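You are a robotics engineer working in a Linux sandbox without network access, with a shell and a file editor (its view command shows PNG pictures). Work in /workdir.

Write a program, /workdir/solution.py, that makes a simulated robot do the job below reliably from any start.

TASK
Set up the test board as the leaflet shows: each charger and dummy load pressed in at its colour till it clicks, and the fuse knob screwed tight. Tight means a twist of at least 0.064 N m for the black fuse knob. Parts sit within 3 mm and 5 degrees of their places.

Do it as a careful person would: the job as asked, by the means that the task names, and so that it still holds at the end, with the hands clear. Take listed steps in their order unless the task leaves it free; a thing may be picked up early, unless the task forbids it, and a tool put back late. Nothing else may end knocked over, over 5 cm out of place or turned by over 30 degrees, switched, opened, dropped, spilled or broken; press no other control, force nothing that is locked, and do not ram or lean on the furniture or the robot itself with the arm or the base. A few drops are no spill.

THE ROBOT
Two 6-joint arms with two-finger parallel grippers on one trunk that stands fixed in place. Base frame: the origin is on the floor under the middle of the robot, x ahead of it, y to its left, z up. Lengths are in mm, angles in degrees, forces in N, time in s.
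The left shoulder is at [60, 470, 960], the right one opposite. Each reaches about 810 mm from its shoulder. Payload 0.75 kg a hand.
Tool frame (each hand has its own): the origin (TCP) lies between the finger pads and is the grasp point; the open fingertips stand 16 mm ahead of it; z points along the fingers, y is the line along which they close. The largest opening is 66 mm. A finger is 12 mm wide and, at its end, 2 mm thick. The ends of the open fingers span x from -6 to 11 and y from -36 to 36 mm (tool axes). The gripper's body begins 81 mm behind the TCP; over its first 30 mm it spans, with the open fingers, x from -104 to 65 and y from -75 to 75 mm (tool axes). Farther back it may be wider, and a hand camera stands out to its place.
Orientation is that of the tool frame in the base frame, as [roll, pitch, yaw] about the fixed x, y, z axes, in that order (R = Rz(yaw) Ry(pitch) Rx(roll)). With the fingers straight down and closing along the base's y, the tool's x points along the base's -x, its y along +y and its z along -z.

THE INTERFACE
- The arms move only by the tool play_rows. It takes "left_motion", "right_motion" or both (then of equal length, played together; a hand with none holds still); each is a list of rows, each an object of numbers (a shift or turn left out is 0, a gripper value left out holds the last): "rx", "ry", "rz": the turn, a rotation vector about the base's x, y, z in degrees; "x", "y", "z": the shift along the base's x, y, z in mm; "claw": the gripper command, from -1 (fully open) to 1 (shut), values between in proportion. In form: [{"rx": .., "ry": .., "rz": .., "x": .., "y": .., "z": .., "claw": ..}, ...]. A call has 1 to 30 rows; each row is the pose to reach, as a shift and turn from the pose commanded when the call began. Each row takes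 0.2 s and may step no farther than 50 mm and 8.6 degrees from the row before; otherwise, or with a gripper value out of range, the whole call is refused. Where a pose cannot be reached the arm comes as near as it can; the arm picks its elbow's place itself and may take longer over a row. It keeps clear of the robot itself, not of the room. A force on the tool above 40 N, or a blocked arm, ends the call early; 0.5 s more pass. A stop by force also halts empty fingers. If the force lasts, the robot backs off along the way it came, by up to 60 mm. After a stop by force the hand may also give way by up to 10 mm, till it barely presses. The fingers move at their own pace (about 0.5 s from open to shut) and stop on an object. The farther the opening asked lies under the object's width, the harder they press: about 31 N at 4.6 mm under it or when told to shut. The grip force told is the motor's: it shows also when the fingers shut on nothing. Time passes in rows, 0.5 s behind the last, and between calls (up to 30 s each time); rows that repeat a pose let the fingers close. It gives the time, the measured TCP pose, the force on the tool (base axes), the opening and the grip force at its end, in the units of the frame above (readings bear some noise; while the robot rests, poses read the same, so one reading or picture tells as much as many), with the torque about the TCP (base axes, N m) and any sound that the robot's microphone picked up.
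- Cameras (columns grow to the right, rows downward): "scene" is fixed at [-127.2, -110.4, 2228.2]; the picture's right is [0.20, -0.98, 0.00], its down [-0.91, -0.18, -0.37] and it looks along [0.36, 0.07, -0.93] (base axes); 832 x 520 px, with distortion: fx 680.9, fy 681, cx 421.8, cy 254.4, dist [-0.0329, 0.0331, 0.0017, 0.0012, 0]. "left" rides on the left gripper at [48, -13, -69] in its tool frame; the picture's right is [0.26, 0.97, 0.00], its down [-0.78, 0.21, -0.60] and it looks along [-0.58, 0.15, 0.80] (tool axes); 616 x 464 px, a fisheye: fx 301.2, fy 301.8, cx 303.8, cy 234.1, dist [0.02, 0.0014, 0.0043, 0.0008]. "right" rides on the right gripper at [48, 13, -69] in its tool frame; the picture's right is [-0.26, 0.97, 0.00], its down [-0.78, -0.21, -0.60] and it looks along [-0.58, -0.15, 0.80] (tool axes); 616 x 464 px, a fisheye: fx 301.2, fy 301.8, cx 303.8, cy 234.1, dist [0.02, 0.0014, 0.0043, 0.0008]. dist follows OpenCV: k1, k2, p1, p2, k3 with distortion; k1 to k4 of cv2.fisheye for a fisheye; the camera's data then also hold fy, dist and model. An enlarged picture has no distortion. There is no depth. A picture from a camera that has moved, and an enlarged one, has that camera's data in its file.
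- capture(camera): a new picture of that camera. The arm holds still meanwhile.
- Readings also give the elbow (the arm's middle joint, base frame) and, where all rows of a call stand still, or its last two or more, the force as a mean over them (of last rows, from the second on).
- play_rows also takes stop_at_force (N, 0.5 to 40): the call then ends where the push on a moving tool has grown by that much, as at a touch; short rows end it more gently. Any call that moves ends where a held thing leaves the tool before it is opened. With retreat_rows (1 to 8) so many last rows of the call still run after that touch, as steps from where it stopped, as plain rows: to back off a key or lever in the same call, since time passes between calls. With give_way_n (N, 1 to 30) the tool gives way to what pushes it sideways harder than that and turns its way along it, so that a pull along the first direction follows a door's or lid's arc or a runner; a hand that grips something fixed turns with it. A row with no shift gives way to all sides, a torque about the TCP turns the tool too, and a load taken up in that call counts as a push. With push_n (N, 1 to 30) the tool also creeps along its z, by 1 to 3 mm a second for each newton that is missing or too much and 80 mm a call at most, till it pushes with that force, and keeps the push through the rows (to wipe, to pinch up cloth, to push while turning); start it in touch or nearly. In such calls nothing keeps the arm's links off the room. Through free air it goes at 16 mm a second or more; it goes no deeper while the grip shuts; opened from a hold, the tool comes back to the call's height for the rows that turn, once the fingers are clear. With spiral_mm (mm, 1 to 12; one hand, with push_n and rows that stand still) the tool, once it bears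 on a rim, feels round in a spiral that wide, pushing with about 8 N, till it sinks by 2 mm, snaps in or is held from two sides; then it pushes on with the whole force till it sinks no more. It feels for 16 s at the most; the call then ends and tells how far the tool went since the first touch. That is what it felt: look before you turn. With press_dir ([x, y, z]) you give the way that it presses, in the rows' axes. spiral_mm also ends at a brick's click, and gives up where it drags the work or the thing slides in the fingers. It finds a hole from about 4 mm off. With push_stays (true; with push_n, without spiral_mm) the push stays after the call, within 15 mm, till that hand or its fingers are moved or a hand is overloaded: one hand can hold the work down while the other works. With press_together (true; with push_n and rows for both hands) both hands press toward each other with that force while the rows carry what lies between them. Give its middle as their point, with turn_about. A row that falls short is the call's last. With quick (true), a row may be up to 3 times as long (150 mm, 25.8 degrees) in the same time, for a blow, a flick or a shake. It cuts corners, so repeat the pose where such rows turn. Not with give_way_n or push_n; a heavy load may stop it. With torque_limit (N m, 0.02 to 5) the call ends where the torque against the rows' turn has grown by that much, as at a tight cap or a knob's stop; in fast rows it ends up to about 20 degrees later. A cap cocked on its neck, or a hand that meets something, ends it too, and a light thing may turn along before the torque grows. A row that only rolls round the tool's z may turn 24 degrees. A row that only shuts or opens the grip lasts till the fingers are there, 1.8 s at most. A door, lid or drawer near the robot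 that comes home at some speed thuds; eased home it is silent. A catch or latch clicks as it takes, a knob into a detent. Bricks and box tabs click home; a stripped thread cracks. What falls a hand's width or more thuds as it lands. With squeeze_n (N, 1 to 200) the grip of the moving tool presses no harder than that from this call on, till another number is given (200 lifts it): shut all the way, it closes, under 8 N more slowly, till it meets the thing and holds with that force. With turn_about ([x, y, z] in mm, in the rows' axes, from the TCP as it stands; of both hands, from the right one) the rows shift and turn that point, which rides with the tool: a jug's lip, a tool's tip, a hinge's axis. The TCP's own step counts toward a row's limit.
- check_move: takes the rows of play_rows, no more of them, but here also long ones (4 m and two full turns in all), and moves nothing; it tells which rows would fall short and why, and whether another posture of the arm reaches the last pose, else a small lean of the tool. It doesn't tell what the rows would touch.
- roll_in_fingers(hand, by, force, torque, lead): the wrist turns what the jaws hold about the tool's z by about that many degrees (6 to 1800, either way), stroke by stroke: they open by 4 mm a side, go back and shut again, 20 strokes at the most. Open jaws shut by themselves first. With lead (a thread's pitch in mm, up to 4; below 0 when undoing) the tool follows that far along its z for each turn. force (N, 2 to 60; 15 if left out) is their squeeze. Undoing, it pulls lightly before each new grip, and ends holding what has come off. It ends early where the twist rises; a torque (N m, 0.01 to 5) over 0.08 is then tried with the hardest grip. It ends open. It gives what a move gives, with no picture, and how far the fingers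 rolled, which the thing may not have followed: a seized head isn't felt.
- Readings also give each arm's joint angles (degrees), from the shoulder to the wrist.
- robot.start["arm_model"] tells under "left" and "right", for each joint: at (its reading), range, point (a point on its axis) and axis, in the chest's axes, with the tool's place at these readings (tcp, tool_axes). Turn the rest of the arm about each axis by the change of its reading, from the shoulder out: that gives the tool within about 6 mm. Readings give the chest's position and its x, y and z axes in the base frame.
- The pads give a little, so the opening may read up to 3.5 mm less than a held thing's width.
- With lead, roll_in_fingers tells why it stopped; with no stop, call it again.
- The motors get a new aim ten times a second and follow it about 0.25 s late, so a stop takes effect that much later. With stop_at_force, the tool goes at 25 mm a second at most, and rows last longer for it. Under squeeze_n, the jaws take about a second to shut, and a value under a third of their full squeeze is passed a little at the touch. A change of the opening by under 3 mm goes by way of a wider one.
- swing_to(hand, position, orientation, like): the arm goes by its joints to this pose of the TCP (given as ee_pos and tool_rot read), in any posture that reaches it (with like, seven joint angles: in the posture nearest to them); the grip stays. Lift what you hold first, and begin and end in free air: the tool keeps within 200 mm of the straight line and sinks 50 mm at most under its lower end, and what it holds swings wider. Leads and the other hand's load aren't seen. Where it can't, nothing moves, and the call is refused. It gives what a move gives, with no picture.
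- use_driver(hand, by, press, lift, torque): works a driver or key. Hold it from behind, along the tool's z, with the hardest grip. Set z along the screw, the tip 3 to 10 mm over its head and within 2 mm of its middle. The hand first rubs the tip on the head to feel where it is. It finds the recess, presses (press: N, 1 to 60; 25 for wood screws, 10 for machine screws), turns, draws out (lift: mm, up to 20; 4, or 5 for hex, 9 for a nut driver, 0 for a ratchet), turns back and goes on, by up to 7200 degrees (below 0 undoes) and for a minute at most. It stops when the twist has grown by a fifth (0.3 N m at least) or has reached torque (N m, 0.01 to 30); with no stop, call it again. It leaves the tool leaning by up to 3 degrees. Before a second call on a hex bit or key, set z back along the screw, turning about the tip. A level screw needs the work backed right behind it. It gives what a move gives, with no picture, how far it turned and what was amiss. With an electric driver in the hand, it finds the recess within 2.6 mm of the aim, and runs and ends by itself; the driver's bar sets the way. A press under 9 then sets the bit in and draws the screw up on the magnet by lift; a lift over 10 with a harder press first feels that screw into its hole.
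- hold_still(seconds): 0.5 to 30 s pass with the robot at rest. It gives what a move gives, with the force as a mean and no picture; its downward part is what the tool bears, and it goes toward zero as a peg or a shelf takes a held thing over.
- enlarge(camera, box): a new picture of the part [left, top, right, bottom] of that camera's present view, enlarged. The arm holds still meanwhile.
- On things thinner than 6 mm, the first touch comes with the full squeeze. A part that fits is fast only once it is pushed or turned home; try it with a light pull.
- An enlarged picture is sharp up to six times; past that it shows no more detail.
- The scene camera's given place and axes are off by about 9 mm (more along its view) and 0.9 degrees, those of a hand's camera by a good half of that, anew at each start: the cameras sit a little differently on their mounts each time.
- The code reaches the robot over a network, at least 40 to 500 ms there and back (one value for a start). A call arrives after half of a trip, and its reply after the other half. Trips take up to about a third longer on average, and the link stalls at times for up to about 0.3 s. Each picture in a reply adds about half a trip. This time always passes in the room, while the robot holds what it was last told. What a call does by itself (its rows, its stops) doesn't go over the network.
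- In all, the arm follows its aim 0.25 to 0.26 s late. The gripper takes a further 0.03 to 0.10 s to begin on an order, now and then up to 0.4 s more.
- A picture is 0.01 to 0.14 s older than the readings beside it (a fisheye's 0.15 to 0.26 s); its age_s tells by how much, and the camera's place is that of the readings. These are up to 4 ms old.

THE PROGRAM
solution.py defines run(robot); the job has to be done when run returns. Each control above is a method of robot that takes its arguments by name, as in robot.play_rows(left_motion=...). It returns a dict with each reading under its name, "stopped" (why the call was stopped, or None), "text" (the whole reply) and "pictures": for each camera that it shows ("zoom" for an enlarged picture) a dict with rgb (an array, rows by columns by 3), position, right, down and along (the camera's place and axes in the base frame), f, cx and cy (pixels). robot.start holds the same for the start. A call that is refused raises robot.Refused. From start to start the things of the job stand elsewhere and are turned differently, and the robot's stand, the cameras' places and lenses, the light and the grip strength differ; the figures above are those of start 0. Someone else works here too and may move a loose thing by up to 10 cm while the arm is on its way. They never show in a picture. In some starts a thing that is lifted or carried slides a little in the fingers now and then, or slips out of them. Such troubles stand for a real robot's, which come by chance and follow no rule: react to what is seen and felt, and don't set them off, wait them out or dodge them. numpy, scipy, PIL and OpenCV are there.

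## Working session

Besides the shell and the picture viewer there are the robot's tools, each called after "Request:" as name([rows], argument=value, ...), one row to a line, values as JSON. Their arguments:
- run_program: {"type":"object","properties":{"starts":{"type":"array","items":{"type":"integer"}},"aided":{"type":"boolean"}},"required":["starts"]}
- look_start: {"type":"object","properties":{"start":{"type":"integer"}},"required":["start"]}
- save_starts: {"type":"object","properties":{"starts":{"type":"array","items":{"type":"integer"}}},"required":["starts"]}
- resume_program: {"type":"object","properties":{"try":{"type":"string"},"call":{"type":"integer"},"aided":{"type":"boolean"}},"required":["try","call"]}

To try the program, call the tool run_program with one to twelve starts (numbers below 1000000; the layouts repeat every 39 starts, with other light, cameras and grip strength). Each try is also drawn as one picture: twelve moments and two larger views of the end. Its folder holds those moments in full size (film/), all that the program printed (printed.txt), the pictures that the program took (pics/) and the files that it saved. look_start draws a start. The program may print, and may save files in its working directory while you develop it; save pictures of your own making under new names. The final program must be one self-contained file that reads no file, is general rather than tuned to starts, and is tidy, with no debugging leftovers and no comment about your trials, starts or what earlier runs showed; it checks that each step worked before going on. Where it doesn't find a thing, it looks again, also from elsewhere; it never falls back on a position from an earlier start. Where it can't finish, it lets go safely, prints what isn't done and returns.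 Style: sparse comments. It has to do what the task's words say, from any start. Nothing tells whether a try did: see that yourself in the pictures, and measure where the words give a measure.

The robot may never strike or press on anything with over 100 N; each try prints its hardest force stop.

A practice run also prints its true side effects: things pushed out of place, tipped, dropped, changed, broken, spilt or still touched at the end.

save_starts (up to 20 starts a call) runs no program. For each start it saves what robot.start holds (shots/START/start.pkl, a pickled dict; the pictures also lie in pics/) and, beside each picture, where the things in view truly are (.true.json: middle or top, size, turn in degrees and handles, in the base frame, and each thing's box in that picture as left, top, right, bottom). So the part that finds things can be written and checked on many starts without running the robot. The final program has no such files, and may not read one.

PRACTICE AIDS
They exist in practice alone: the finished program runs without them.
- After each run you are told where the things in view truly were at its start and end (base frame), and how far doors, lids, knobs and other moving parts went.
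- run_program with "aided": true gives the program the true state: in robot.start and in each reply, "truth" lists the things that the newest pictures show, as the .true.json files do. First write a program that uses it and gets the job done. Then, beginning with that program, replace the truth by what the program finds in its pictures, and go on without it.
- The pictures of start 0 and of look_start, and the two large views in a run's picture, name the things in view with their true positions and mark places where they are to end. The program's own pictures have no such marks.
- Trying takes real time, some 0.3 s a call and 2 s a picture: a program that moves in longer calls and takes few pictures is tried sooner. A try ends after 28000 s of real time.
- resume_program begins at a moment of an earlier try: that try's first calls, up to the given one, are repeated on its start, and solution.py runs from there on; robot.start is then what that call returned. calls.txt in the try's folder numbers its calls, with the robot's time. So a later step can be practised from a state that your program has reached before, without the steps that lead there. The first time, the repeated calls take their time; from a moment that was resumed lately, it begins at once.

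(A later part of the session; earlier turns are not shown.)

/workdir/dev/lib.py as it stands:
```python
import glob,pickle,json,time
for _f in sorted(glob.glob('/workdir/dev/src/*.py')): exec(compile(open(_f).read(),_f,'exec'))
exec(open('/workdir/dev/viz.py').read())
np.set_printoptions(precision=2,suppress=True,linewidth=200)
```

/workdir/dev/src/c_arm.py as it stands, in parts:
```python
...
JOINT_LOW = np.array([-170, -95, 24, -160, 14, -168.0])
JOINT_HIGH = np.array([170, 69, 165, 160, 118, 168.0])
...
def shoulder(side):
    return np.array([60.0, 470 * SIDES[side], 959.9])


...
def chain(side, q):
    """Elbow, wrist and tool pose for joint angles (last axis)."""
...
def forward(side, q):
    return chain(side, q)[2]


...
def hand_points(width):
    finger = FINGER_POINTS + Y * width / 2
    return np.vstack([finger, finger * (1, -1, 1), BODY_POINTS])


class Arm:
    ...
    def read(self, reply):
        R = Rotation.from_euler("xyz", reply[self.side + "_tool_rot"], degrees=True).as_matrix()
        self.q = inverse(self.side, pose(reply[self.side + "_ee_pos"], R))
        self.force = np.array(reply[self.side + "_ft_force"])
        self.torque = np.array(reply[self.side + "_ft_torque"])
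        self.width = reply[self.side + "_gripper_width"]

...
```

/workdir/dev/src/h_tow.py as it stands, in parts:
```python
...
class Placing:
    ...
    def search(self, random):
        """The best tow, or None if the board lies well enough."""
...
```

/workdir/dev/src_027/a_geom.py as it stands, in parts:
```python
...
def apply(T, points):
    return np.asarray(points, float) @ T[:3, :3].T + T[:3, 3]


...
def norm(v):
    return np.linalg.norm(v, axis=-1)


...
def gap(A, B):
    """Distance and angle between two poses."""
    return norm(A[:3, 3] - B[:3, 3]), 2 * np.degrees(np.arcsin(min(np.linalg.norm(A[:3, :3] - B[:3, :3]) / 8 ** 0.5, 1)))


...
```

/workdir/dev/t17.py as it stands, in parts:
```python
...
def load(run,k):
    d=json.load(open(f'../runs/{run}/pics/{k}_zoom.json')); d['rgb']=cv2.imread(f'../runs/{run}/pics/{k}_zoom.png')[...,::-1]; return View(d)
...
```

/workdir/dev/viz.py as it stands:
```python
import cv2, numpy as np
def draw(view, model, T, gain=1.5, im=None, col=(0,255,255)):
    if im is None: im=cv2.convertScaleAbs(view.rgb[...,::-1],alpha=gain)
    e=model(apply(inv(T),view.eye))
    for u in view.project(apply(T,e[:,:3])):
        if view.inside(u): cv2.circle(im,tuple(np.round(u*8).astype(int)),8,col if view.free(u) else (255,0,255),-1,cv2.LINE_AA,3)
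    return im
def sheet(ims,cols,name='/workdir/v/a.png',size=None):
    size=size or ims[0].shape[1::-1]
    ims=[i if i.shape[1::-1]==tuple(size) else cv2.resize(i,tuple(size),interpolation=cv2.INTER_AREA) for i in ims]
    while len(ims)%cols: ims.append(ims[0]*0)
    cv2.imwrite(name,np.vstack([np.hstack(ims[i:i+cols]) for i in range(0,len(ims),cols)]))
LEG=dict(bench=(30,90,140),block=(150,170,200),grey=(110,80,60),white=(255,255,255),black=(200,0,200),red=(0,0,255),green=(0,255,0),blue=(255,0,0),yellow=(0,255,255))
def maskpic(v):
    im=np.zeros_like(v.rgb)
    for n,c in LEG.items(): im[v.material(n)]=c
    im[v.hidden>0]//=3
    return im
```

Request:
run_program(starts=[198,197,196])

```text
start 198: the program ran to its end; ended at 168 s after 670 calls; force stops 0; side effects: none; picture: runs/039_start198/film.png
truly, at the start (base frame, mm): test board middle [524.0, 17.0, 772.0], turned 157.0 degrees; red charger middle [560.0, 266.0, 788.0], turned -90.0 degrees; red dummy load middle [446.0, -387.0, 792.0], turned -82.0 degrees; white charger middle [478.0, 405.0, 762.0], turned -94.0 degrees; white dummy load middle [568.0, -302.0, 792.0], turned -82.0 degrees; blue charger middle [711.0, 217.0, 762.0], turned -15.0 degrees; blue dummy load middle [437.0, -320.0, 792.0], turned -82.0 degrees; yellow charger middle [562.0, 401.0, 762.0], turned -74.0 degrees; yellow dummy load middle [512.0, -378.0, 792.0], turned -82.0 degrees; green charger middle [395.0, 222.0, 762.0], turned -106.0 degrees; green dummy load middle [502.0, -311.0, 792.0], turned -82.0 degrees; black fuse knob middle [703.0, -240.0, 769.0], turned 119.0 degrees; charger block middle [560.0, 300.0, 763.0], turned -90.0 degrees
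truly, at the end (base frame, mm): test board middle [524.0, 17.0, 772.0], turned 157.0 degrees; red charger middle [560.0, 266.0, 788.0], turned -90.0 degrees; red dummy load middle [446.0, -387.0, 792.0], turned -82.0 degrees; white charger middle [478.0, 405.0, 762.0], turned -94.0 degrees; white dummy load middle [568.0, -302.0, 792.0], turned -82.0 degrees; blue charger middle [711.0, 217.0, 762.0], turned -15.0 degrees; blue dummy load middle [437.0, -320.0, 792.0], turned -82.0 degrees; yellow charger middle [562.0, 401.0, 762.0], turned -74.0 degrees; yellow dummy load middle [512.0, -378.0, 792.0], turned -82.0 degrees; green charger middle [395.0, 222.0, 762.0], turned -106.0 degrees; green dummy load middle [502.0, -311.0, 792.0], turned -82.0 degrees; black fuse knob middle [703.0, -240.0, 769.0], turned 119.0 degrees; free end of the full spare tape roll middle [374.0, 689.0, 984.0], turned to 0.0 degrees (shut -10.0, open 178.0); twelve volt two amp adapter box lid middle [150.0, 764.0, 1008.0], turned to -0.0 degrees (shut 0.0, open 170.0); twelve volt two amp adapter box middle [150.0, 760.0, 984.0], turned -87.0 degrees; full spare tape roll middle [360.0, 750.0, 984.0], turned -90.0 degrees
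truly, parts that move: free end of the full spare tape roll turns from -10 (shut) to 178 (open) degrees: 0 at the start, 0 to 0 on the way, 0 at the end; twelve volt two amp adapter box lid turns from 0 (shut) to 170 (open) degrees: -0 at the start, -0 to -0 on the way, -0 at the end

start 197: the program ran to its end; ended at 82 s after 670 calls; force stops 0; side effects: none; picture: runs/039_start197/film.png
truly, at the start (base frame, mm): test board middle [405.0, 38.0, 772.0], turned -131.0 degrees; red charger middle [460.0, 316.0, 788.0], turned -90.0 degrees; red dummy load middle [352.0, -306.0, 792.0], turned -92.0 degrees; white charger middle [394.0, 384.0, 788.0], turned -90.0 degrees; white dummy load middle [486.0, -243.0, 792.0], turned -92.0 degrees; blue charger middle [583.0, 329.0, 772.0], turned -115.0 degrees; blue dummy load middle [354.0, -238.0, 792.0], turned -92.0 degrees; yellow charger middle [442.0, 491.0, 762.0], turned 8.0 degrees; yellow dummy load middle [417.0, -308.0, 792.0], turned -92.0 degrees; green charger middle [394.0, 316.0, 788.0], turned -90.0 degrees; green dummy load middle [420.0, -240.0, 792.0], turned -92.0 degrees; black fuse knob middle [565.0, -347.0, 769.0], turned 133.0 degrees; load block middle [419.0, -274.0, 763.0], turned -92.0 degrees; charger block middle [460.0, 350.0, 763.0], turned -90.0 degrees
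truly, at the end (base frame, mm): test board middle [405.0, 38.0, 772.0], turned -131.0 degrees; red charger middle [460.0, 316.0, 788.0], turned -90.0 degrees; red dummy load middle [352.0, -306.0, 792.0], turned -92.0 degrees; white charger middle [394.0, 384.0, 788.0], turned -90.0 degrees; white dummy load middle [486.0, -243.0, 792.0], turned -92.0 degrees; blue charger middle [583.0, 329.0, 772.0], turned -115.0 degrees; blue dummy load middle [354.0, -238.0, 792.0], turned -92.0 degrees; yellow charger middle [442.0, 491.0, 762.0], turned 8.0 degrees; yellow dummy load middle [417.0, -308.0, 792.0], turned -92.0 degrees; green charger middle [394.0, 316.0, 788.0], turned -90.0 degrees; green dummy load middle [420.0, -240.0, 792.0], turned -92.0 degrees; black fuse knob middle [565.0, -347.0, 769.0], turned 133.0 degrees; free end of the full spare tape roll middle [274.0, 739.0, 984.0], turned to 0.0 degrees (shut -10.0, open 178.0); full spare tape roll middle [260.0, 800.0, 984.0], turned -90.0 degrees; charger block middle [460.0, 350.0, 763.0], turned -90.0 degrees; load block middle [419.0, -274.0, 763.0], turned -92.0 degrees
truly, parts that move: free end of the full spare tape roll turns from -10 (shut) to 178 (open) degrees: 0 at the start, 0 to 0 on the way, 0 at the end; small flat box lid turns from 0 (shut) to 170 (open) degrees: -0 at the start, -0 to -0 on the way, -0 at the end

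start 196: the program ran to its end; ended at 83 s after 670 calls; force stops 0; side effects: none; picture: runs/039_start196/film.png
truly, at the start (base frame, mm): test board middle [552.0, -7.0, 772.0], turned -12.0 degrees; red charger middle [560.0, 266.0, 788.0], turned -90.0 degrees; red dummy load middle [436.0, -306.0, 792.0], turned -99.0 degrees; white charger middle [494.0, 334.0, 788.0], turned -90.0 degrees; white dummy load middle [577.0, -261.0, 792.0], turned -99.0 degrees; blue charger middle [619.0, 180.0, 762.0], turned 29.0 degrees; blue dummy load middle [447.0, -239.0, 792.0], turned -99.0 degrees; yellow charger middle [576.0, 427.0, 762.0], turned -162.0 degrees; yellow dummy load middle [501.0, -317.0, 792.0], turned -99.0 degrees; green charger middle [529.0, 190.0, 762.0], turned -77.0 degrees; green dummy load middle [512.0, -250.0, 792.0], turned -99.0 degrees; black fuse knob middle [694.0, -370.0, 768.0], turned -166.0 degrees; charger block middle [560.0, 300.0, 763.0], turned -90.0 degrees; load block middle [506.0, -284.0, 763.0], turned -99.0 degrees; free end of the full spare tape roll middle [374.0, 689.0, 984.0], turned to 0.0 degrees (shut -10.0, open 178.0)
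truly, at the end (base frame, mm): test board middle [552.0, -7.0, 772.0], turned -12.0 degrees; red charger middle [560.0, 266.0, 788.0], turned -90.0 degrees; red dummy load middle [436.0, -306.0, 792.0], turned -99.0 degrees; white charger middle [494.0, 334.0, 788.0], turned -90.0 degrees; white dummy load middle [577.0, -261.0, 792.0], turned -99.0 degrees; blue charger middle [619.0, 180.0, 762.0], turned 29.0 degrees; blue dummy load middle [447.0, -239.0, 792.0], turned -99.0 degrees; yellow charger middle [576.0, 427.0, 762.0], turned -162.0 degrees; yellow dummy load middle [501.0, -317.0, 792.0], turned -99.0 degrees; green charger middle [529.0, 190.0, 762.0], turned -77.0 degrees; green dummy load middle [512.0, -250.0, 792.0], turned -99.0 degrees; black fuse knob middle [694.0, -370.0, 768.0], turned -166.0 degrees; free end of the full spare tape roll middle [374.0, 689.0, 984.0], turned to 0.0 degrees (shut -10.0, open 178.0); twelve volt two amp adapter box middle [150.0, 760.0, 984.0], turned -87.0 degrees; full spare tape roll middle [360.0, 750.0, 984.0], turned -90.0 degrees
truly, parts that move: free end of the full spare tape roll turns from -10 (shut) to 178 (open) degrees: 0 at the start, 0 to 0 on the way, 0 at the end; twelve volt two amp adapter box lid turns from 0 (shut) to 170 (open) degrees: -0 at the start, -0 to -0 on the way, -0 at the end
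```

```bash
cd /workdir/dev; cat > t81.py <<'E'
exec(open('/workdir/dev/lib.py').read())
import re,collections,glob
np.set_printoptions(precision=0,suppress=True,linewidth=250)
D=sum((pickle.load(open(f,'rb')) for f in glob.glob('../runs/039*/checks.pkl')),[])
C=collections.Counter(); good=[];bad=[]
for side,path,t in D:
    m=re.search(r'\(row (\d+): ([^;]*);',t)
    C[m.group(2) if m else t[:70]]+=1
    if m:
        k=int(m.group(1))-1; bad.append((side,path[k],m.group(2),t)); good+=[(side,q) for q in path[:k]]
    elif 'REF' not in t: good+=[(side,q) for q in path]
print(C)
pickle.dump((good,bad),open('selfc.pkl','wb'))
for side,q,why,t in bad[:150]:
    e,w,T=chain(side,q); s=shoulder(side)
    print(side[0],q,why[-20:],'wrist',w-s,round(norm(w-s)),'tcp',T[:3,3],re.search('short by [^;]*',t).group(0))
E
python3 t81.py | cut -c1-200 | head -100
```

```text
Counter({'every row is in reach': 1530, 'joint 6 at its end (1 is at the shoulder)': 190, 'joint 4 at its end (1 is at the shoulder)': 131, "the arm would meet the robot's body": 60, "the arm can't ta
l [ -20.  -20.  134. -110.   57. -129.]  is at the shoulder) wrist [214. -77. 180.] 290 tcp [ 337.  204. 1149.] short by 3.0 mm and 40.0 degrees
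l [ -25.  -43.  148. -109.   26. -119.]  is at the shoulder) wrist [117. -54. 181.] 222 tcp [ 305.  265. 1122.] short by 2.0 mm and 15.0 degrees
l [ 13. -29. 137. 107.  41. 127.]  is at the shoulder) wrist [186.  42. 201.] 277 tcp [ 370.  669. 1152.] short by 2.0 mm and 29.0 degrees
l [-37. -30. 136.  74.  54. 115.]  is at the shoulder) wrist [ 154. -115.  209.] 284 tcp [ 387.  419. 1093.] short by 3.0 mm and 36.0 degrees
l [-25.   8. 151. 130.  22.  30.]  is at the shoulder) wrist [189. -90.   8.] 210 tcp [375. 384. 813.] short by 4.0 mm and 35.0 degrees
l [ 79. -66. 159. -81.  59. -81.] se from this posture wrist [ 10.  48. 161.] 168 tcp [ 255.  584. 1088.] short by 1.0 mm and 17.0 degrees
l [  6.  43. 155. 103. 102.   7.] eet the robot's body wrist [ 154.   16. -106.] 188 tcp [250. 681. 879.] short by 5.0 mm and 5.0 degrees
l [-66. -18. 126.  72.  85.  98.]  is at the shoulder) wrist [ 101. -227.  215.] 328 tcp [ 333.  320. 1109.] short by 4.0 mm and 63.0 degrees
l [ 39.  -5. 141. 114.  28. 119.]  is at the shoulder) wrist [189. 151.  88.] 258 tcp [313. 782. 947.] short by 2.0 mm and 32.0 degrees
l [  13.   -9.  131. -107.   31.  -82.]  is at the shoulder) wrist [260.  61. 143.] 303 tcp [ 498.  472. 1035.] short by 2.0 mm and 32.0 degrees
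l [  42.  -31.  152.  -62.   80. -118.]  is at the shoulder) wrist [114. 103. 133.] 203 tcp [277. 431. 997.] short by 1.0 mm and 48.0 degrees
l [-45.  13. 128.  82.  59.  75.] se from this posture wrist [ 221. -222.   45.] 317 tcp [434. 335. 911.] short by 5.0 mm and 90.0 degrees
l [-33.  28. 139.  55.  78. 105.] eet the robot's body wrist [ 218. -141.  -56.] 265 tcp [281. 518. 839.] short by 1.0 mm and 106.0 degrees
l [-42. -13. 126.  41.  46. 115.]  is at the shoulder) wrist [ 200. -178.  188.] 327 tcp [387. 305. 995.] short by 4.0 mm and 44.0 degrees
l [ 53. -10. 134. -75.  33. -78.]  is at the shoulder) wrist [155. 203. 136.] 290 tcp [373. 706. 977.] short by 4.0 mm and 43.0 degrees
l [ -10.  -54.  144.  -93.   31. -130.] se from this posture wrist [ 92. -17. 224.] 243 tcp [ 302.  321. 1188.] short by 1.0 mm and 16.0 degrees
l [-55. -10. 132.  59.  82. 112.]  is at the shoulder) wrist [ 150. -211.  147.] 298 tcp [ 330.  381. 1005.] short by 3.0 mm and 62.0 degrees
l [-34.   2. 123. 118.  43.  51.]  is at the shoulder) wrist [ 262. -179.  124.] 341 tcp [ 519.  302. 1051.] short by 4.0 mm and 38.0 degrees
l [ 21.  31. 137. -93.  74. -75.]  is at the shoulder) wrist [251.  97. -68.] 278 tcp [401. 396. 838.] short by 4.0 mm and 92.0 degrees
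l [ -0.  -9. 139.  72.  28. 129.]  is at the shoulder) wrist [241.  -1. 114.] 266 tcp [417. 559. 938.] short by 2.0 mm and 31.0 degrees
l [ 59. -49. 150. -65.  34. -86.]  is at the shoulder) wrist [ 56.  93. 187.] 216 tcp [ 281.  643. 1070.] short by 2.0 mm and 22.0 degrees
l [ -1. -12. 137.  90.  89. 144.]  is at the shoulder) wrist [241.  -5. 134.] 275 tcp [ 308.  664. 1090.] short by 1.0 mm and 43.0 degrees
l [  35.   14.   95.  -79.   56. -105.] the arm is stretched wrist [338. 240. 175.] 450 tcp [ 568.  632. 1067.] short by 15.0 mm and 250.0 degrees
l [ -29.   33.  147. -113.   91.  -36.] eet the robot's body wrist [ 190. -104.  -80.] 231 tcp [230. 167. 883.] short by 8.0 mm and 7.0 degrees
l [  5. -37. 150.  58.  24. 145.]  is at the shoulder) wrist [143.  12. 159.] 214 tcp [ 348.  562. 1008.] short by 2.0 mm and 12.0 degrees
l [-59. -16. 137.  74.  52.  77.]  is at the shoulder) wrist [ 121. -199.  152.] 278 tcp [ 354.  279. 1012.] short by 4.0 mm and 56.0 degrees
l [-24. -12. 130.  52.  44. 129.]  is at the shoulder) wrist [ 239. -105.  167.] 310 tcp [423. 432. 985.] short by 3.0 mm and 36.0 degrees
l [ -7. -12. 144. 122.  40.  75.]  is at the shoulder) wrist [217. -27. 105.] 243 tcp [ 449.  531. 1012.] short by 3.0 mm and 32.0 degrees
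l [ -3.  23. 105. 109.  66. 115.] the arm is stretched wrist [408. -18.  66.] 413 tcp [ 577.  619. 1023.] short by 13.0 mm and 239.0 degrees
l [ 57.   8. 119. -74.  84. -94.]  is at the shoulder) wrist [187. 284. 104.] 356 tcp [ 397.  635. 1007.] short by 5.0 mm and 80.0 degrees
l [ -10.   -3.  155.  -43.   23. -128.] eet the robot's body wrist [182. -32.  37.] 189 tcp [267. 380. 807.] short by 11.0 mm and 7.0 degrees
l [ -0.  16. 149. -92.  52. -94.]  is at the shoulder) wrist [217.  -2. -19.] 218 tcp [314. 311. 823.] short by 3.0 mm and 88.0 degrees
l [-38.  28. 138.  85.  73.  76.] se from this posture wrist [ 211. -167.  -52.] 274 tcp [388. 453. 847.] short by 4.0 mm and 116.0 degrees
l [-52.  22. 138.  57.  76.  69.] eet the robot's body wrist [ 169. -214.  -24.] 274 tcp [307. 421. 854.] short by 2.0 mm and 6.0 degrees
l [-44.  30. 136.  79.  99.  72.]  is at the shoulder) wrist [ 197. -191.  -60.] 281 tcp [361. 448. 921.] short by 6.0 mm and 104.0 degrees
l [  8.   6. 159. 110.  71.  89.]  is at the shoulder) wrist [166.  24.   2.] 168 tcp [277. 682. 917.] short by 2.0 mm and 52.0 degrees
l [ -22.  -59.  138.  -86.   28. -151.] se from this posture wrist [ 62. -25. 265.] 274 tcp [ 246.  291. 1254.] short by 0.0 mm and 10.0 degrees
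l [-34.   7. 135. 136.  71.  44.]  is at the shoulder) wrist [ 231. -157.   52.] 284 tcp [ 487.  338. 1042.] short by 4.0 mm and 37.0 degrees
l [ 10.  36. 143.  96.  99. 102.]  is at the shoulder) wrist [225.  39. -92.] 246 tcp [272. 706. 898.] short by 2.0 mm and 73.0 degrees
l [  51.   -8.  123.  -57.   77. -114.]  is at the shoulder) wrist [181. 224. 181.] 340 tcp [ 367.  589. 1026.] short by 3.0 mm and 60.0 degrees
l [ 31.  -5. 152. 121.  68. 110.]  is at the shoulder) wrist [168. 100.  54.] 203 tcp [ 251.  769. 1003.] short by 2.0 mm and 40.0 degrees
l [  -9.   -6.  133. -100.   57. -126.] se from this posture wrist [265. -40. 128.] 297 tcp [ 404.  252. 1045.] short by 1.0 mm and 60.0 degrees
l [-41. -13. 127.  65.  76. 117.]  is at the shoulder) wrist [ 198. -175.  188.] 325 tcp [ 383.  418. 1053.] short by 2.0 mm and 55.0 degrees
l [-46.  -0. 132.  -4.  15. 139.]  is at the shoulder) wrist [ 196. -202.  100.] 299 tcp [328. 188. 892.] short by 3.0 mm and 20.0 degrees
l [-18.   5. 154.  66.  64. 111.] eet the robot's body wrist [184. -59.  12.] 194 tcp [257. 579. 865.] short by 2.0 mm and 85.0 degrees
l [  26.  -39.  154. -103.   59.  -91.]  is at the shoulder) wrist [116.  57. 142.] 192 tcp [ 348.  426. 1091.] short by 2.0 mm and 33.0 degrees
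l [-51.   7. 144.  63. 102.  97.]  is at the shoulder) wrist [ 151. -188.   26.] 243 tcp [285. 467. 982.] short by 2.0 mm and 76.0 degrees
l [  18.    6.  124.  -62.   56. -125.]  is at the shoulder) wrist [304.  98. 101.] 335 tcp [444. 441. 930.] short by 2.0 mm and 55.0 degrees
l [-37.  28. 129.  92.  86.  79.]  is at the shoulder) wrist [ 248. -189.  -41.] 315 tcp [438. 432. 910.] short by 8.0 mm and 95.0 degrees
l [   9.  -63.  149.  -99.   29. -105.] se from this posture wrist [ 58.   9. 209.] 217 tcp [ 303.  410. 1196.] short by 0.0 mm and 10.0 degrees
l [-52.   3. 129.  78.  61.  88.]  is at the shoulder) wrist [ 184. -236.   98.] 315 tcp [407. 301. 965.] short by 6.0 mm and 69.0 degrees
l [  20.  -51.  145.  -74.   54. -131.]  is at the shoulder) wrist [ 97.  34. 214.] 237 tcp [ 317.  398. 1120.] short by 2.0 mm and 21.0 degrees
l [-32. -29. 127.  83.  39.  98.]  is at the shoulder) wrist [ 171. -108.  252.] 323 tcp [ 426.  385. 1176.] short by 3.0 mm and 29.0 degrees
l [-10.  15. 150. -63.  44. -97.] eet the robot's body wrist [212. -37. -15.] 216 tcp [228. 316. 789.] short by 13.0 mm and 8.0 degrees
l [-15. -18. 147.  72.  62. 123.]  is at the shoulder) wrist [190. -51. 114.] 227 tcp [329. 571. 971.] short by 2.0 mm and 49.0 degrees
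l [ -40.   16.  126.  -89.   60. -152.] se from this posture wrist [ 250. -208.   38.] 327 tcp [246.  91. 919.] short by 3.0 mm and 90.0 degrees
l [ 66.  -4. 134. -87.  65. -62.]  is at the shoulder) wrist [110. 245. 110.] 290 tcp [ 359.  694. 1008.] short by 5.0 mm and 70.0 degrees
l [ 69.  -0. 151. -71.  41. -59.]  is at the shoulder) wrist [ 72. 192.  38.] 209 tcp [261. 650. 845.] short by 6.0 mm and 78.0 degrees
l [-27.   7. 163.  86.  26. -62.] eet the robot's body wrist [132. -66.  -6.] 147 tcp [251. 471. 775.] short by 17.0 mm and 3.0 degrees
l [-46.   2. 126.  85.  68.  86.]  is at the shoulder) wrist [ 213. -220.  110.] 325 tcp [ 438.  345. 1010.] short by 6.0 mm and 74.0 degrees
l [  14.   11.  128.  -67.   43. -121.]  is at the shoulder) wrist [305.  76.  56.] 320 tcp [450. 438. 871.] short by 3.0 mm and 57.0 degrees
l [ 23.  25. 151. -81.  51. -39.] eet the robot's body wrist [184.  78. -52.] 207 tcp [289. 400. 781.] short by 3.0 mm and 2.0 degrees
l [  38.    4.  141.  -54.   59. -107.]  is at the shoulder) wrist [199. 157.  47.] 258 tcp [326. 503. 865.] short by 3.0 mm and 77.0 degrees
l [-21. -15. 134.  73.  76. 128.]  is at the shoulder) wrist [228. -87. 162.] 293 tcp [ 369.  551. 1051.] short by 1.0 mm and 50.0 degrees
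l [  3.  18. 124.  90.  54. 114.] se from this posture wrist [336.  15.  31.] 338 tcp [461. 650. 900.] short by 2.0 mm and 89.0 degrees
l [ 15.  15. 120. -93.  49. -97.] se from this posture wrist [336.  91.  64.] 354 tcp [529. 440. 938.] short by 4.0 mm and 75.0 degrees
l [ 10.  22. 159. -88.  99. -33.] eet the robot's body wrist [162.  29. -46.] 171 tcp [252. 304. 947.] short by 3.0 mm and 5.0 degrees
l [ 32.  -7. 164. 137.  17.  48.] eet the robot's body wrist [120.  76.  31.] 145 tcp [257. 643. 834.] short by 22.0 mm and 7.0 degrees
l [-42. -21. 157.  56.  51.  99.]  is at the shoulder) wrist [ 117. -106.   88.] 180 tcp [282. 440. 896.] short by 2.0 mm and 57.0 degrees
l [ 15.  22. 140. -97.  87. -96.]  is at the shoulder) wrist [254.  67. -31.] 264 tcp [391. 353. 929.] short by 4.0 mm and 80.0 degrees
l [-38.   8. 133.  61.  59. 105.]  is at the shoulder) wrist [ 227. -180.   55.] 295 tcp [380. 408. 883.] short by 2.0 mm and 76.0 degrees
l [  39.  -56.  144.  -83.   58. -115.]  is at the shoulder) wrist [ 66.  53. 229.] 244 tcp [ 314.  458. 1171.] short by 2.0 mm and 21.0 degrees
l [-55.   9. 134.  50.  72. 103.]  is at the shoulder) wrist [ 165. -236.   50.] 293 tcp [312. 366. 888.] short by 3.0 mm and 83.0 degrees
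l [-43.  -0. 124.  70.  44.  96.]  is at the shoulder) wrist [ 225. -213.  134.] 337 tcp [442. 288. 976.] short by 4.0 mm and 52.0 degrees
l [ -16.   32.  129. -112.   99. -105.]  is at the shoulder) wrist [295. -85. -62.] 313 tcp [361. 193. 950.] short by 3.0 mm and 66.0 degrees
l [  56.    4.  132.  -15.   29. -115.]  is at the shoulder) wrist [163. 240.  77.] 300 tcp [273. 738. 846.] short by 4.0 mm and 51.0 degrees
l [ 50. -23. 156. -80.  23. -60.]  is at the shoulder) wrist [102. 122.  95.] 185 tcp [301. 639. 919.] short by 3.0 mm and 31.0 degrees
l [-30. -12. 154. 110.  71.  76.]  is at the shoulder) wrist [156. -89.  69.] 193 tcp [ 383.  489. 1016.] short by 3.0 mm and 47.0 degrees
l [   4.   21.  129.  -78.   25. -109.]  is at the shoulder) wrist [313.  20.  -2.] 314 tcp [453. 412. 793.] short by 4.0 mm and 60.0 degrees
r [-26.  -4. 142.  96.  84. 106.] se from this posture wrist [ 215. -105.   78.] 251 tcp [ 388. -410. 1036.] short by 3.0 mm and 76.0 degrees
r [-33. -31.  85. -22.  74. 151.]  is at the shoulder) wrist [117. -77. 463.] 484 tcp [ 260. -689. 1310.] short by 14.0 mm and 220.0 degrees
r [ 66.  30. 140. -78.  92. -54.] se from this posture wrist [103. 234. -65.] 263 tcp [ 324. -354.  893.] short by 5.0 mm and 115.0 degrees
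r [ 75.  10. 154. -52.  98. -32.] eet the robot's body wrist [ 50. 189.  -5.] 195 tcp [ 228. -442.  948.] short by 6.0 mm and 7.0 degrees
r [-13.  -5. 131. 107.  34.  81.]  is at the shoulder) wrist [269. -64. 131.] 306 tcp [ 504. -465. 1023.] short by 4.0 mm and 36.0 degrees
r [ 59.  34. 130. -88. 101. -60.]  is at the shoulder) wrist [154. 256. -73.] 308 tcp [ 373. -330.  921.] short by 9.0 mm and 100.0 degrees
r [-24. -13. 145.  70. 112. 139.]  is at the shoulder) wrist [196. -87. 104.] 239 tcp [ 237. -359. 1068.] short by 1.0 mm and 43.0 degrees
r [-19.  -9. 140.  65.  48. 122.]  is at the shoulder) wrist [226. -79. 113.] 265 tcp [ 388. -442.  938.] short by 2.0 mm and 47.0 degrees
r [ 42.  29. 131. 143.  40.  83.]  is at the shoulder) wrist [221. 200. -50.] 303 tcp [ 340. -114.  799.] short by 2.0 mm and 35.0 degrees
r [  18.  -34.  138.  -91.   40. -115.] se from this posture wrist [164.  54. 212.] 273 tcp [ 406. -493. 1139.] short by 1.0 mm and 31.0 degrees
r [  54.    7.  137. -112.   49.  -33.]  is at the shoulder) wrist [160. 218.  49.] 275 tcp [ 405. -236.  935.] short by 6.0 mm and 52.0 degrees
r [  37.   18.  136. -128.   63.  -39.]  is at the shoulder) wrist [225. 171.  -3.] 282 tcp [ 479. -329.  925.] short by 5.0 mm and 47.0 degrees
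r [-66.  -4. 104.  70.  64.  95.]  is at the shoulder) wrist [ 137. -304.  255.] 420 tcp [ 382. -774. 1139.] short by 5.0 mm and 57.0 degrees
r [  5.  33. 101. 135.  20.  57.]  is at the shoulder) wrist [429.  38.  12.] 431 tcp [ 654. -369.  878.] short by 3.0 mm and 20.0 degrees
r [  44.   17.  130.  -32.   63. -118.]  is at the shoulder) wrist [222. 214.  18.] 309 tcp [ 292. -378.  820.] short by 4.0 mm and 82.0 degrees
r [ 46. -10. 128. -72.  29. -79.]  is at the shoulder) wrist [189. 196. 168.] 320 tcp [ 413. -235. 1022.] short by 4.0 mm and 36.0 degrees
r [-58. -15.  80.  43. 112. 146.]  is at the shoulder) wrist [ 134. -215.  430.] 499 tcp [ 295. -608. 1236.] short by 14.0 mm and 292.0 degrees
r [ -18.  -39.  138. -121.   36. -114.]  is at the shoulder) wrist [148. -49. 224.] 273 tcp [ 338. -667. 1217.] short by 3.0 mm and 19.0 degrees
r [  6.  -3. 133. 102.  31.  98.]  is at the shoulder) wrist [272.  27. 110.] 295 tcp [ 466. -330.  976.] short by 2.0 mm and 38.0 degrees
r [ -12.   36.  142. -103.  105.  -94.]  is at the shoulder) wrist [228. -48. -93.] 251 tcp [ 289. -710.  920.] short by 3.0 mm and 62.0 degrees
```

```bash
cd /workdir/dev; cat > t82.py <<'E'
exec(open('/workdir/dev/lib.py').read())
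import re,collections,glob
np.set_printoptions(precision=0,suppress=True,linewidth=250)
good,bad=pickle.load(open('selfc.pkl','rb'))
hub=np.array([0,0,100,0,75,0.])
def feats(side,q):
    e,w,T=chain(side,q); s=shoulder(side); P=apply(T,hand_points(66))-s
    r=norm(P[:,:2]); return norm(w-s),norm((w-s)[:2]),(w-s)[2],norm((T[:3,3]-s)[:2]),r.min(),P[r.argmin(),2],P[:,0].min()
class R: start={}
B=[]
for side,q,why,t in bad:
    turn=gap(forward(side,q),forward(side,hub))[1]
    if turn<168:
        T=forward(side,q)
        lim=np.minimum(q-JOINT_LOW,JOINT_HIGH-q).min()
        print(side[0],q,why[-24:],np.array(feats(side,q)),'tcp',T[:3,3],re.search('short by [^;]*',t).group(0)[9:])
F=np.array([feats(s,q) for s,q in good[::3]]); print(len(F)); print(np.quantile(F,[0,.001,.01,.05],axis=0))
E
python3 t82.py | cut -c1-200 | head -100
```

```text
l [  6.  43. 155. 103. 102.   7.] ld meet the robot's body [ 188.  155. -106.  284.   98. -130.   90.] tcp [250. 681. 879.] 5.0 mm and 5.0 degrees
l [ -29.   33.  147. -113.   91.  -36.] ld meet the robot's body [231. 217. -80. 348. 153. -90.  97.] tcp [230. 167. 883.] 8.0 mm and 7.0 degrees
l [ -10.   -3.  155.  -43.   23. -128.] ld meet the robot's body [189. 185.  37. 226.  85. -29.  79.] tcp [267. 380. 807.] 11.0 mm and 7.0 degrees
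l [-10.  15. 150. -63.  44. -97.] ld meet the robot's body [216. 215. -15. 228.  99. -74.  87.] tcp [228. 316. 789.] 13.0 mm and 8.0 degrees
l [-27.   7. 163.  86.  26. -62.] ld meet the robot's body [147. 147.  -6. 191.  94. -50.  69.] tcp [251. 471. 775.] 17.0 mm and 3.0 degrees
l [ 23.  25. 151. -81.  51. -39.] ld meet the robot's body [ 207.  200.  -52.  239.  117. -172.  102.] tcp [289. 400. 781.] 3.0 mm and 2.0 degrees
l [ 10.  22. 159. -88.  99. -33.] ld meet the robot's body [ 171.  165.  -46.  254.  100. -113.   90.] tcp [252. 304. 947.] 3.0 mm and 5.0 degrees
l [ 32.  -7. 164. 137.  17.  48.] ld meet the robot's body [145. 142.  31. 262.  83. -76.  43.] tcp [257. 643. 834.] 22.0 mm and 7.0 degrees
r [ 75.  10. 154. -52.  98. -32.] ld meet the robot's body [195. 195.  -5. 171.  69.  -7. -13.] tcp [ 228. -442.  948.] 6.0 mm and 7.0 degrees
r [ 31.  38. 137. -44.  86. -69.] ld meet the robot's body [ 279.  261.  -97.  182.  120. -132.   94.] tcp [ 233. -526.  836.] 8.0 mm and 10.0 degrees
r [ 56.  12. 149. -50.  74.  -8.] ld meet the robot's body [216. 216.  -3. 189.  98. -45.  69.] tcp [ 248. -455.  867.] 2.0 mm and 3.0 degrees
r [-66.  11. 154.  75.  60.  31.] ld meet the robot's body [192. 192.  -8. 241. 122. -64.  12.] tcp [ 283. -561.  844.] 10.0 mm and 10.0 degrees
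r [ 63.  24. 144. -57.  79.  24.] ld meet the robot's body [ 244.  239.  -46.  218.  127. -105.   46.] tcp [ 272. -418.  854.] 2.0 mm and 7.0 degrees
r [ 70.  27. 150. -82.  78.  -5.] ld meet the robot's body [ 213.  204.  -61.  264.  138. -103.   11.] tcp [ 304. -369.  857.] 14.0 mm and 10.0 degrees
r [ -32.   30.  164.  123.  107. -148.] ld meet the robot's body [143. 129. -62. 292.  62. -69.  52.] tcp [ 352. -462.  929.] 12.0 mm and 6.0 degrees
l [-69.  13. 139.  57.  31. -95.] ld meet the robot's body [265. 265.  14. 308. 206.  41.  31.] tcp [246. 224. 796.] 7.0 mm and 1.0 degrees
l [ -63.    9.  151.   47.   70. -154.] ld meet the robot's body [209. 209.   4. 175.  91. -73.  31.] tcp [231. 432. 857.] 5.0 mm and 6.0 degrees
l [-69.  23. 141.  63.  62. -56.] ld meet the robot's body [ 258.  256.  -36.  257.  168. -101.   26.] tcp [280. 338. 812.] 10.0 mm and 5.0 degrees
l [ 25.  -6. 160. -60.  39.  -3.] ld meet the robot's body [161. 157.  34. 200.  90. -62.  87.] tcp [258. 441. 828.] 5.0 mm and 2.0 degrees
l [-20. -20. 160.  64.  48.  79.] ld meet the robot's body [163. 146.  73. 226.  76. -25.  65.] tcp [278. 532. 889.] 3.0 mm and 3.0 degrees
l [-54.  -6. 160.  61.  91.  36.] ld meet the robot's body [163. 159.  34. 188.  62.  10.  33.] tcp [241. 518. 956.] 6.0 mm and 7.0 degrees
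l [ -22.   26.  156. -126.   72.  -18.] ld meet the robot's body [183. 174. -56. 321. 108. -64. 100.] tcp [262. 220. 837.] 4.0 mm and 2.0 degrees
l [-42.  12. 159.  97.  32. -24.] ld meet the robot's body [168. 167. -17. 230. 111.  20.  63.] tcp [283. 412. 778.] 12.0 mm and 4.0 degrees
l [ 70. -22. 163. -59.  54.   5.] ld meet the robot's body [150. 134.  69. 199.  74.  39. -14.] tcp [239. 557. 884.] 4.0 mm and 3.0 degrees
r [ 18.  43. 161. -95. 107.  40.] ld meet the robot's body [158. 127. -95. 253.  77. -73.  57.] tcp [ 277. -599.  910.] 8.0 mm and 7.0 degrees
r [ 74.  12. 139. -79.  37.  62.] ld meet the robot's body [268. 267.  17. 344. 220.  48.  18.] tcp [ 265. -194.  825.] 12.0 mm and 3.0 degrees
r [ 74.  13. 137. -56.  39.  30.] ld meet the robot's body [279. 278.  20. 313. 218. -79.  25.] tcp [ 243. -217.  811.] 18.0 mm and 5.0 degrees
r [ 63.  23. 151. -80.  49.  79.] ld meet the robot's body [ 209.  204.  -45.  242.  139. -134.   26.] tcp [ 279. -367.  781.] 12.0 mm and 4.0 degrees
r [ -18.   12.  156. -111.   46.  -75.] ld meet the robot's body [ 185.  185.  -12.  297.  115. -102.   75.] tcp [ 271. -679.  823.] 14.0 mm and 9.0 degrees
r [  3.  -1. 161. -77.  37. -10.] ld meet the robot's body [158. 157.  18. 220. 104. -91.  92.] tcp [ 251. -579.  819.] 5.0 mm and 2.0 degrees
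r [  57.   20.  149. -150.   35.  107.] ld meet the robot's body [217. 214. -34. 347. 148. -41.  55.] tcp [ 295. -215.  784.] 4.0 mm and 1.0 degrees
r [ -17.   29.  147. -105.   73.  -51.] ld meet the robot's body [ 228.  218.  -67.  327.  144. -133.  109.] tcp [ 265. -725.  836.] 4.0 mm and 3.0 degrees
r [ 60.  24. 129. -39.  76. -43.] ld meet the robot's body [314. 313. -16. 237. 183. -79.  93.] tcp [ 268. -357.  833.] 4.0 mm and 5.0 degrees
r [ 41.  17. 155. -75.  44.  41.] ld meet the robot's body [ 187.  185.  -27.  215.  115. -129.   77.] tcp [ 275. -460.  786.] 9.0 mm and 3.0 degrees
r [-14. -16. 160.  40.  22. 100.] ld meet the robot's body [162. 151.  60. 216.  86. -27.  64.] tcp [ 276. -472.  836.] 5.0 mm and 3.0 degrees
l [ 18.  21. 152. 106.  44.  57.] ld meet the robot's body [ 206.  202.  -38.  292.  117. -112.   95.] tcp [266. 677. 785.] 15.0 mm and 8.0 degrees
l [ -4.  12. 156.  92.  28.  51.] ld meet the robot's body [183. 183. -12. 242.  99. -98.  96.] tcp [289. 546. 776.] 11.0 mm and 5.0 degrees
l [-26.  18. 154.  56.  51. -91.] ld meet the robot's body [193. 191. -32. 176.  94. -91.  93.] tcp [224. 534. 793.] 10.0 mm and 1.0 degrees
l [ 10.  42. 142. -62.  98. -40.] ld meet the robot's body [ 253.  225. -117.  222.  107. -162.  101.] tcp [224. 321. 876.] 3.0 mm and 5.0 degrees
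l [ -47.    7.  159.  108.   16. -166.] ld meet the robot's body [169. 169.  -1. 237. 110.  16.  58.] tcp [257. 339. 776.] 11.0 mm and 2.0 degrees
l [-47.  14. 144.  52.  65.  73.] ld meet the robot's body [241. 241.  -2. 221. 128. -96.  72.] tcp [279. 443. 839.] 3.0 mm and 5.0 degrees
l [-61.  36. 163. 117. 107. -85.] ld meet the robot's body [ 148.  127.  -76.  284.   66. -103.   16.] tcp [320. 356. 911.] 15.0 mm and 7.0 degrees
l [-50. -22. 164.  63.  86.  26.] ld meet the robot's body [143. 127.  65. 188.  57.  -4.  27.] tcp [237. 534. 958.] 3.0 mm and 4.0 degrees
r [  41.   10.  152. -136.   21.   17.] ld meet the robot's body [204. 204.  -1. 314. 142.   0.  90.] tcp [ 327. -305.  797.] 11.0 mm and 3.0 degrees
r [-69.  -7. 158.  57.  72. -12.] ld meet the robot's body [176. 171.  42. 194.  83. -35.   1.] tcp [ 248. -517.  897.] 1.0 mm and 3.0 degrees
r [ 50.  17. 152. -66.  49.  -3.] ld meet the robot's body [206. 204. -23. 219. 118. -85.  72.] tcp [ 274. -426.  795.] 9.0 mm and 5.0 degrees
r [ 61.  16. 147. -64.  66. -14.] ld meet the robot's body [230. 229. -15. 241. 140. -47.  46.] tcp [ 288. -393.  842.] 4.0 mm and 5.0 degrees
r [ 58.  13. 140. -41.  67. -52.] ld meet the robot's body [264. 263.  12. 212. 141. -59.  64.] tcp [ 254. -386.  838.] 5.0 mm and 5.0 degrees
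r [ -47.   18.  163.   94.   42. -162.] ld meet the robot's body [151. 147. -32. 204.  91. -74.  35.] tcp [ 263. -492.  779.] 13.0 mm and 2.0 degrees
r [ 37.  17. 154. 132.  58. -19.] ld meet the robot's body [193. 191. -28. 343. 135. -15.  83.] tcp [ 239. -178.  845.] 6.0 mm and 2.0 degrees
r [  2.  -2. 161.  43.  17.  51.] ld meet the robot's body [158. 156.  23. 189.  92. -86.  90.] tcp [ 243. -424.  789.] 14.0 mm and 4.0 degrees
15167
[[ 140.    4. -139.  165.    1. -182.  -61.]
 [ 151.   48. -101.  181.    5. -134.  -33.]
 [ 184.   95.  -40.  204.   38.  -81.    5.]
 [ 233.  159.   25.  243.   97.  -25.   61.]]
```

```bash
cd /workdir/dev; cat > t83.py <<'E'
exec(open('/workdir/dev/lib.py').read())
import glob
np.set_printoptions(precision=1,suppress=True,linewidth=250)
for f in sorted(glob.glob('../runs/03[5-7]*/plays.pkl')):
    P=pickle.load(open(f,'rb')); big=[]; wr=[]; q3=[]
    for p in P:
        S=forward(p['side'],p['c0']); turns=[gap(S,forward(p['side'],c))[1] for c in p['cs']]
        A,B=forward(p['side'],p['cs'][-1]),forward(p['side'],p['q'])
        if max(turns)>172: big.append((p['t'],len(p['cs']),round(gap(A,B)[0]),round(gap(A,B)[1])))
        w=norm(chain(p['side'],p['cs'])[1]-shoulder(p['side'])).min(); wr.append((round(w),p['t'],p['who'][2]))
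    print(f[8:20],big,sorted(wr)[:4])
E
python3 t83.py | cut -c1-400
```

```text
035_start143 [(43, 26, 14, 2), (358, 18, 12, 2), (379, 28, 13, 1), (455, 42, 4, 0)] [(307, 298, 'advance'), (309, 320, 'travel'), (311, 300, 'place_board'), (321, 303, 'place_board')]
036_start164 [(52, 30, 11, 1), (119, 15, 9, 1), (158, 20, 2, 1), (317, 25, 15, 2), (441, 16, 3, 1), (698, 37, 8, 1), (726, 29, 5, 1), (749, 18, 3, 1)] [(279, 463, 'move'), (279, 466, 'move'), (280, 462, 'move'), (280, 471, 'lift')]
036_start185 [(41, 28, 7, 1), (399, 21, 15, 2), (472, 16, 2, 1), (734, 40, 10, 1), (762, 30, 11, 2)] [(269, 472, 'travel'), (270, 482, 'lift'), (273, 473, 'move'), (275, 475, 'settle')]
036_start194 [(39, 24, 14, 2), (97, 26, 11, 1), (181, 25, 23, 3), (426, 23, 6, 1), (465, 38, 2, 0), (756, 30, 20, 2)] [(275, 666, 'travel'), (286, 632, 'travel'), (294, 668, 'move'), (304, 634, 'move')]
037_start195 [(48, 31, 12, 2), (95, 25, 4, 1), (104, 18, 10, 1), (362, 21, 19, 2)] [(268, 95, 'travel'), (280, 104, 'travel'), (291, 423, 'move'), (292, 422, 'move')]
037_start196 [(44, 28, 8, 1), (343, 22, 8, 1), (526, 17, 10, 1), (547, 24, 8, 1)] [(251, 727, 'travel'), (265, 729, 'move'), (278, 436, 'move'), (279, 434, 'move')]
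037_start197 [(48, 30, 12, 2), (308, 28, 8, 1), (358, 21, 4, 2), (447, 21, 10, 3), (546, 17, 9, 2)] [(225, 549, 'move'), (225, 559, 'move'), (225, 567, 'lift'), (226, 548, 'move')]
037_start198 [(165, 14, 4, 1), (317, 36, 9, 1), (446, 23, 3, 1)] [(150, 524, 'travel'), (178, 528, 'move'), (192, 545, 'move'), (195, 532, 'move')]
037_start200 [(50, 29, 8, 1), (122, 36, 15, 2), (340, 37, 6, 1), (589, 19, 5, 1), (738, 31, 13, 2), (848, 29, 5, 1)] [(306, 394, 'move'), (307, 392, 'move'), (307, 396, 'release'), (307, 398, 'release')]
037_start201 [(48, 31, 9, 1), (114, 36, 18, 2)] [(339, 442, 'travel'), (341, 444, '_rc'), (342, 446, '_rc'), (344, 448, '_rc')]
```

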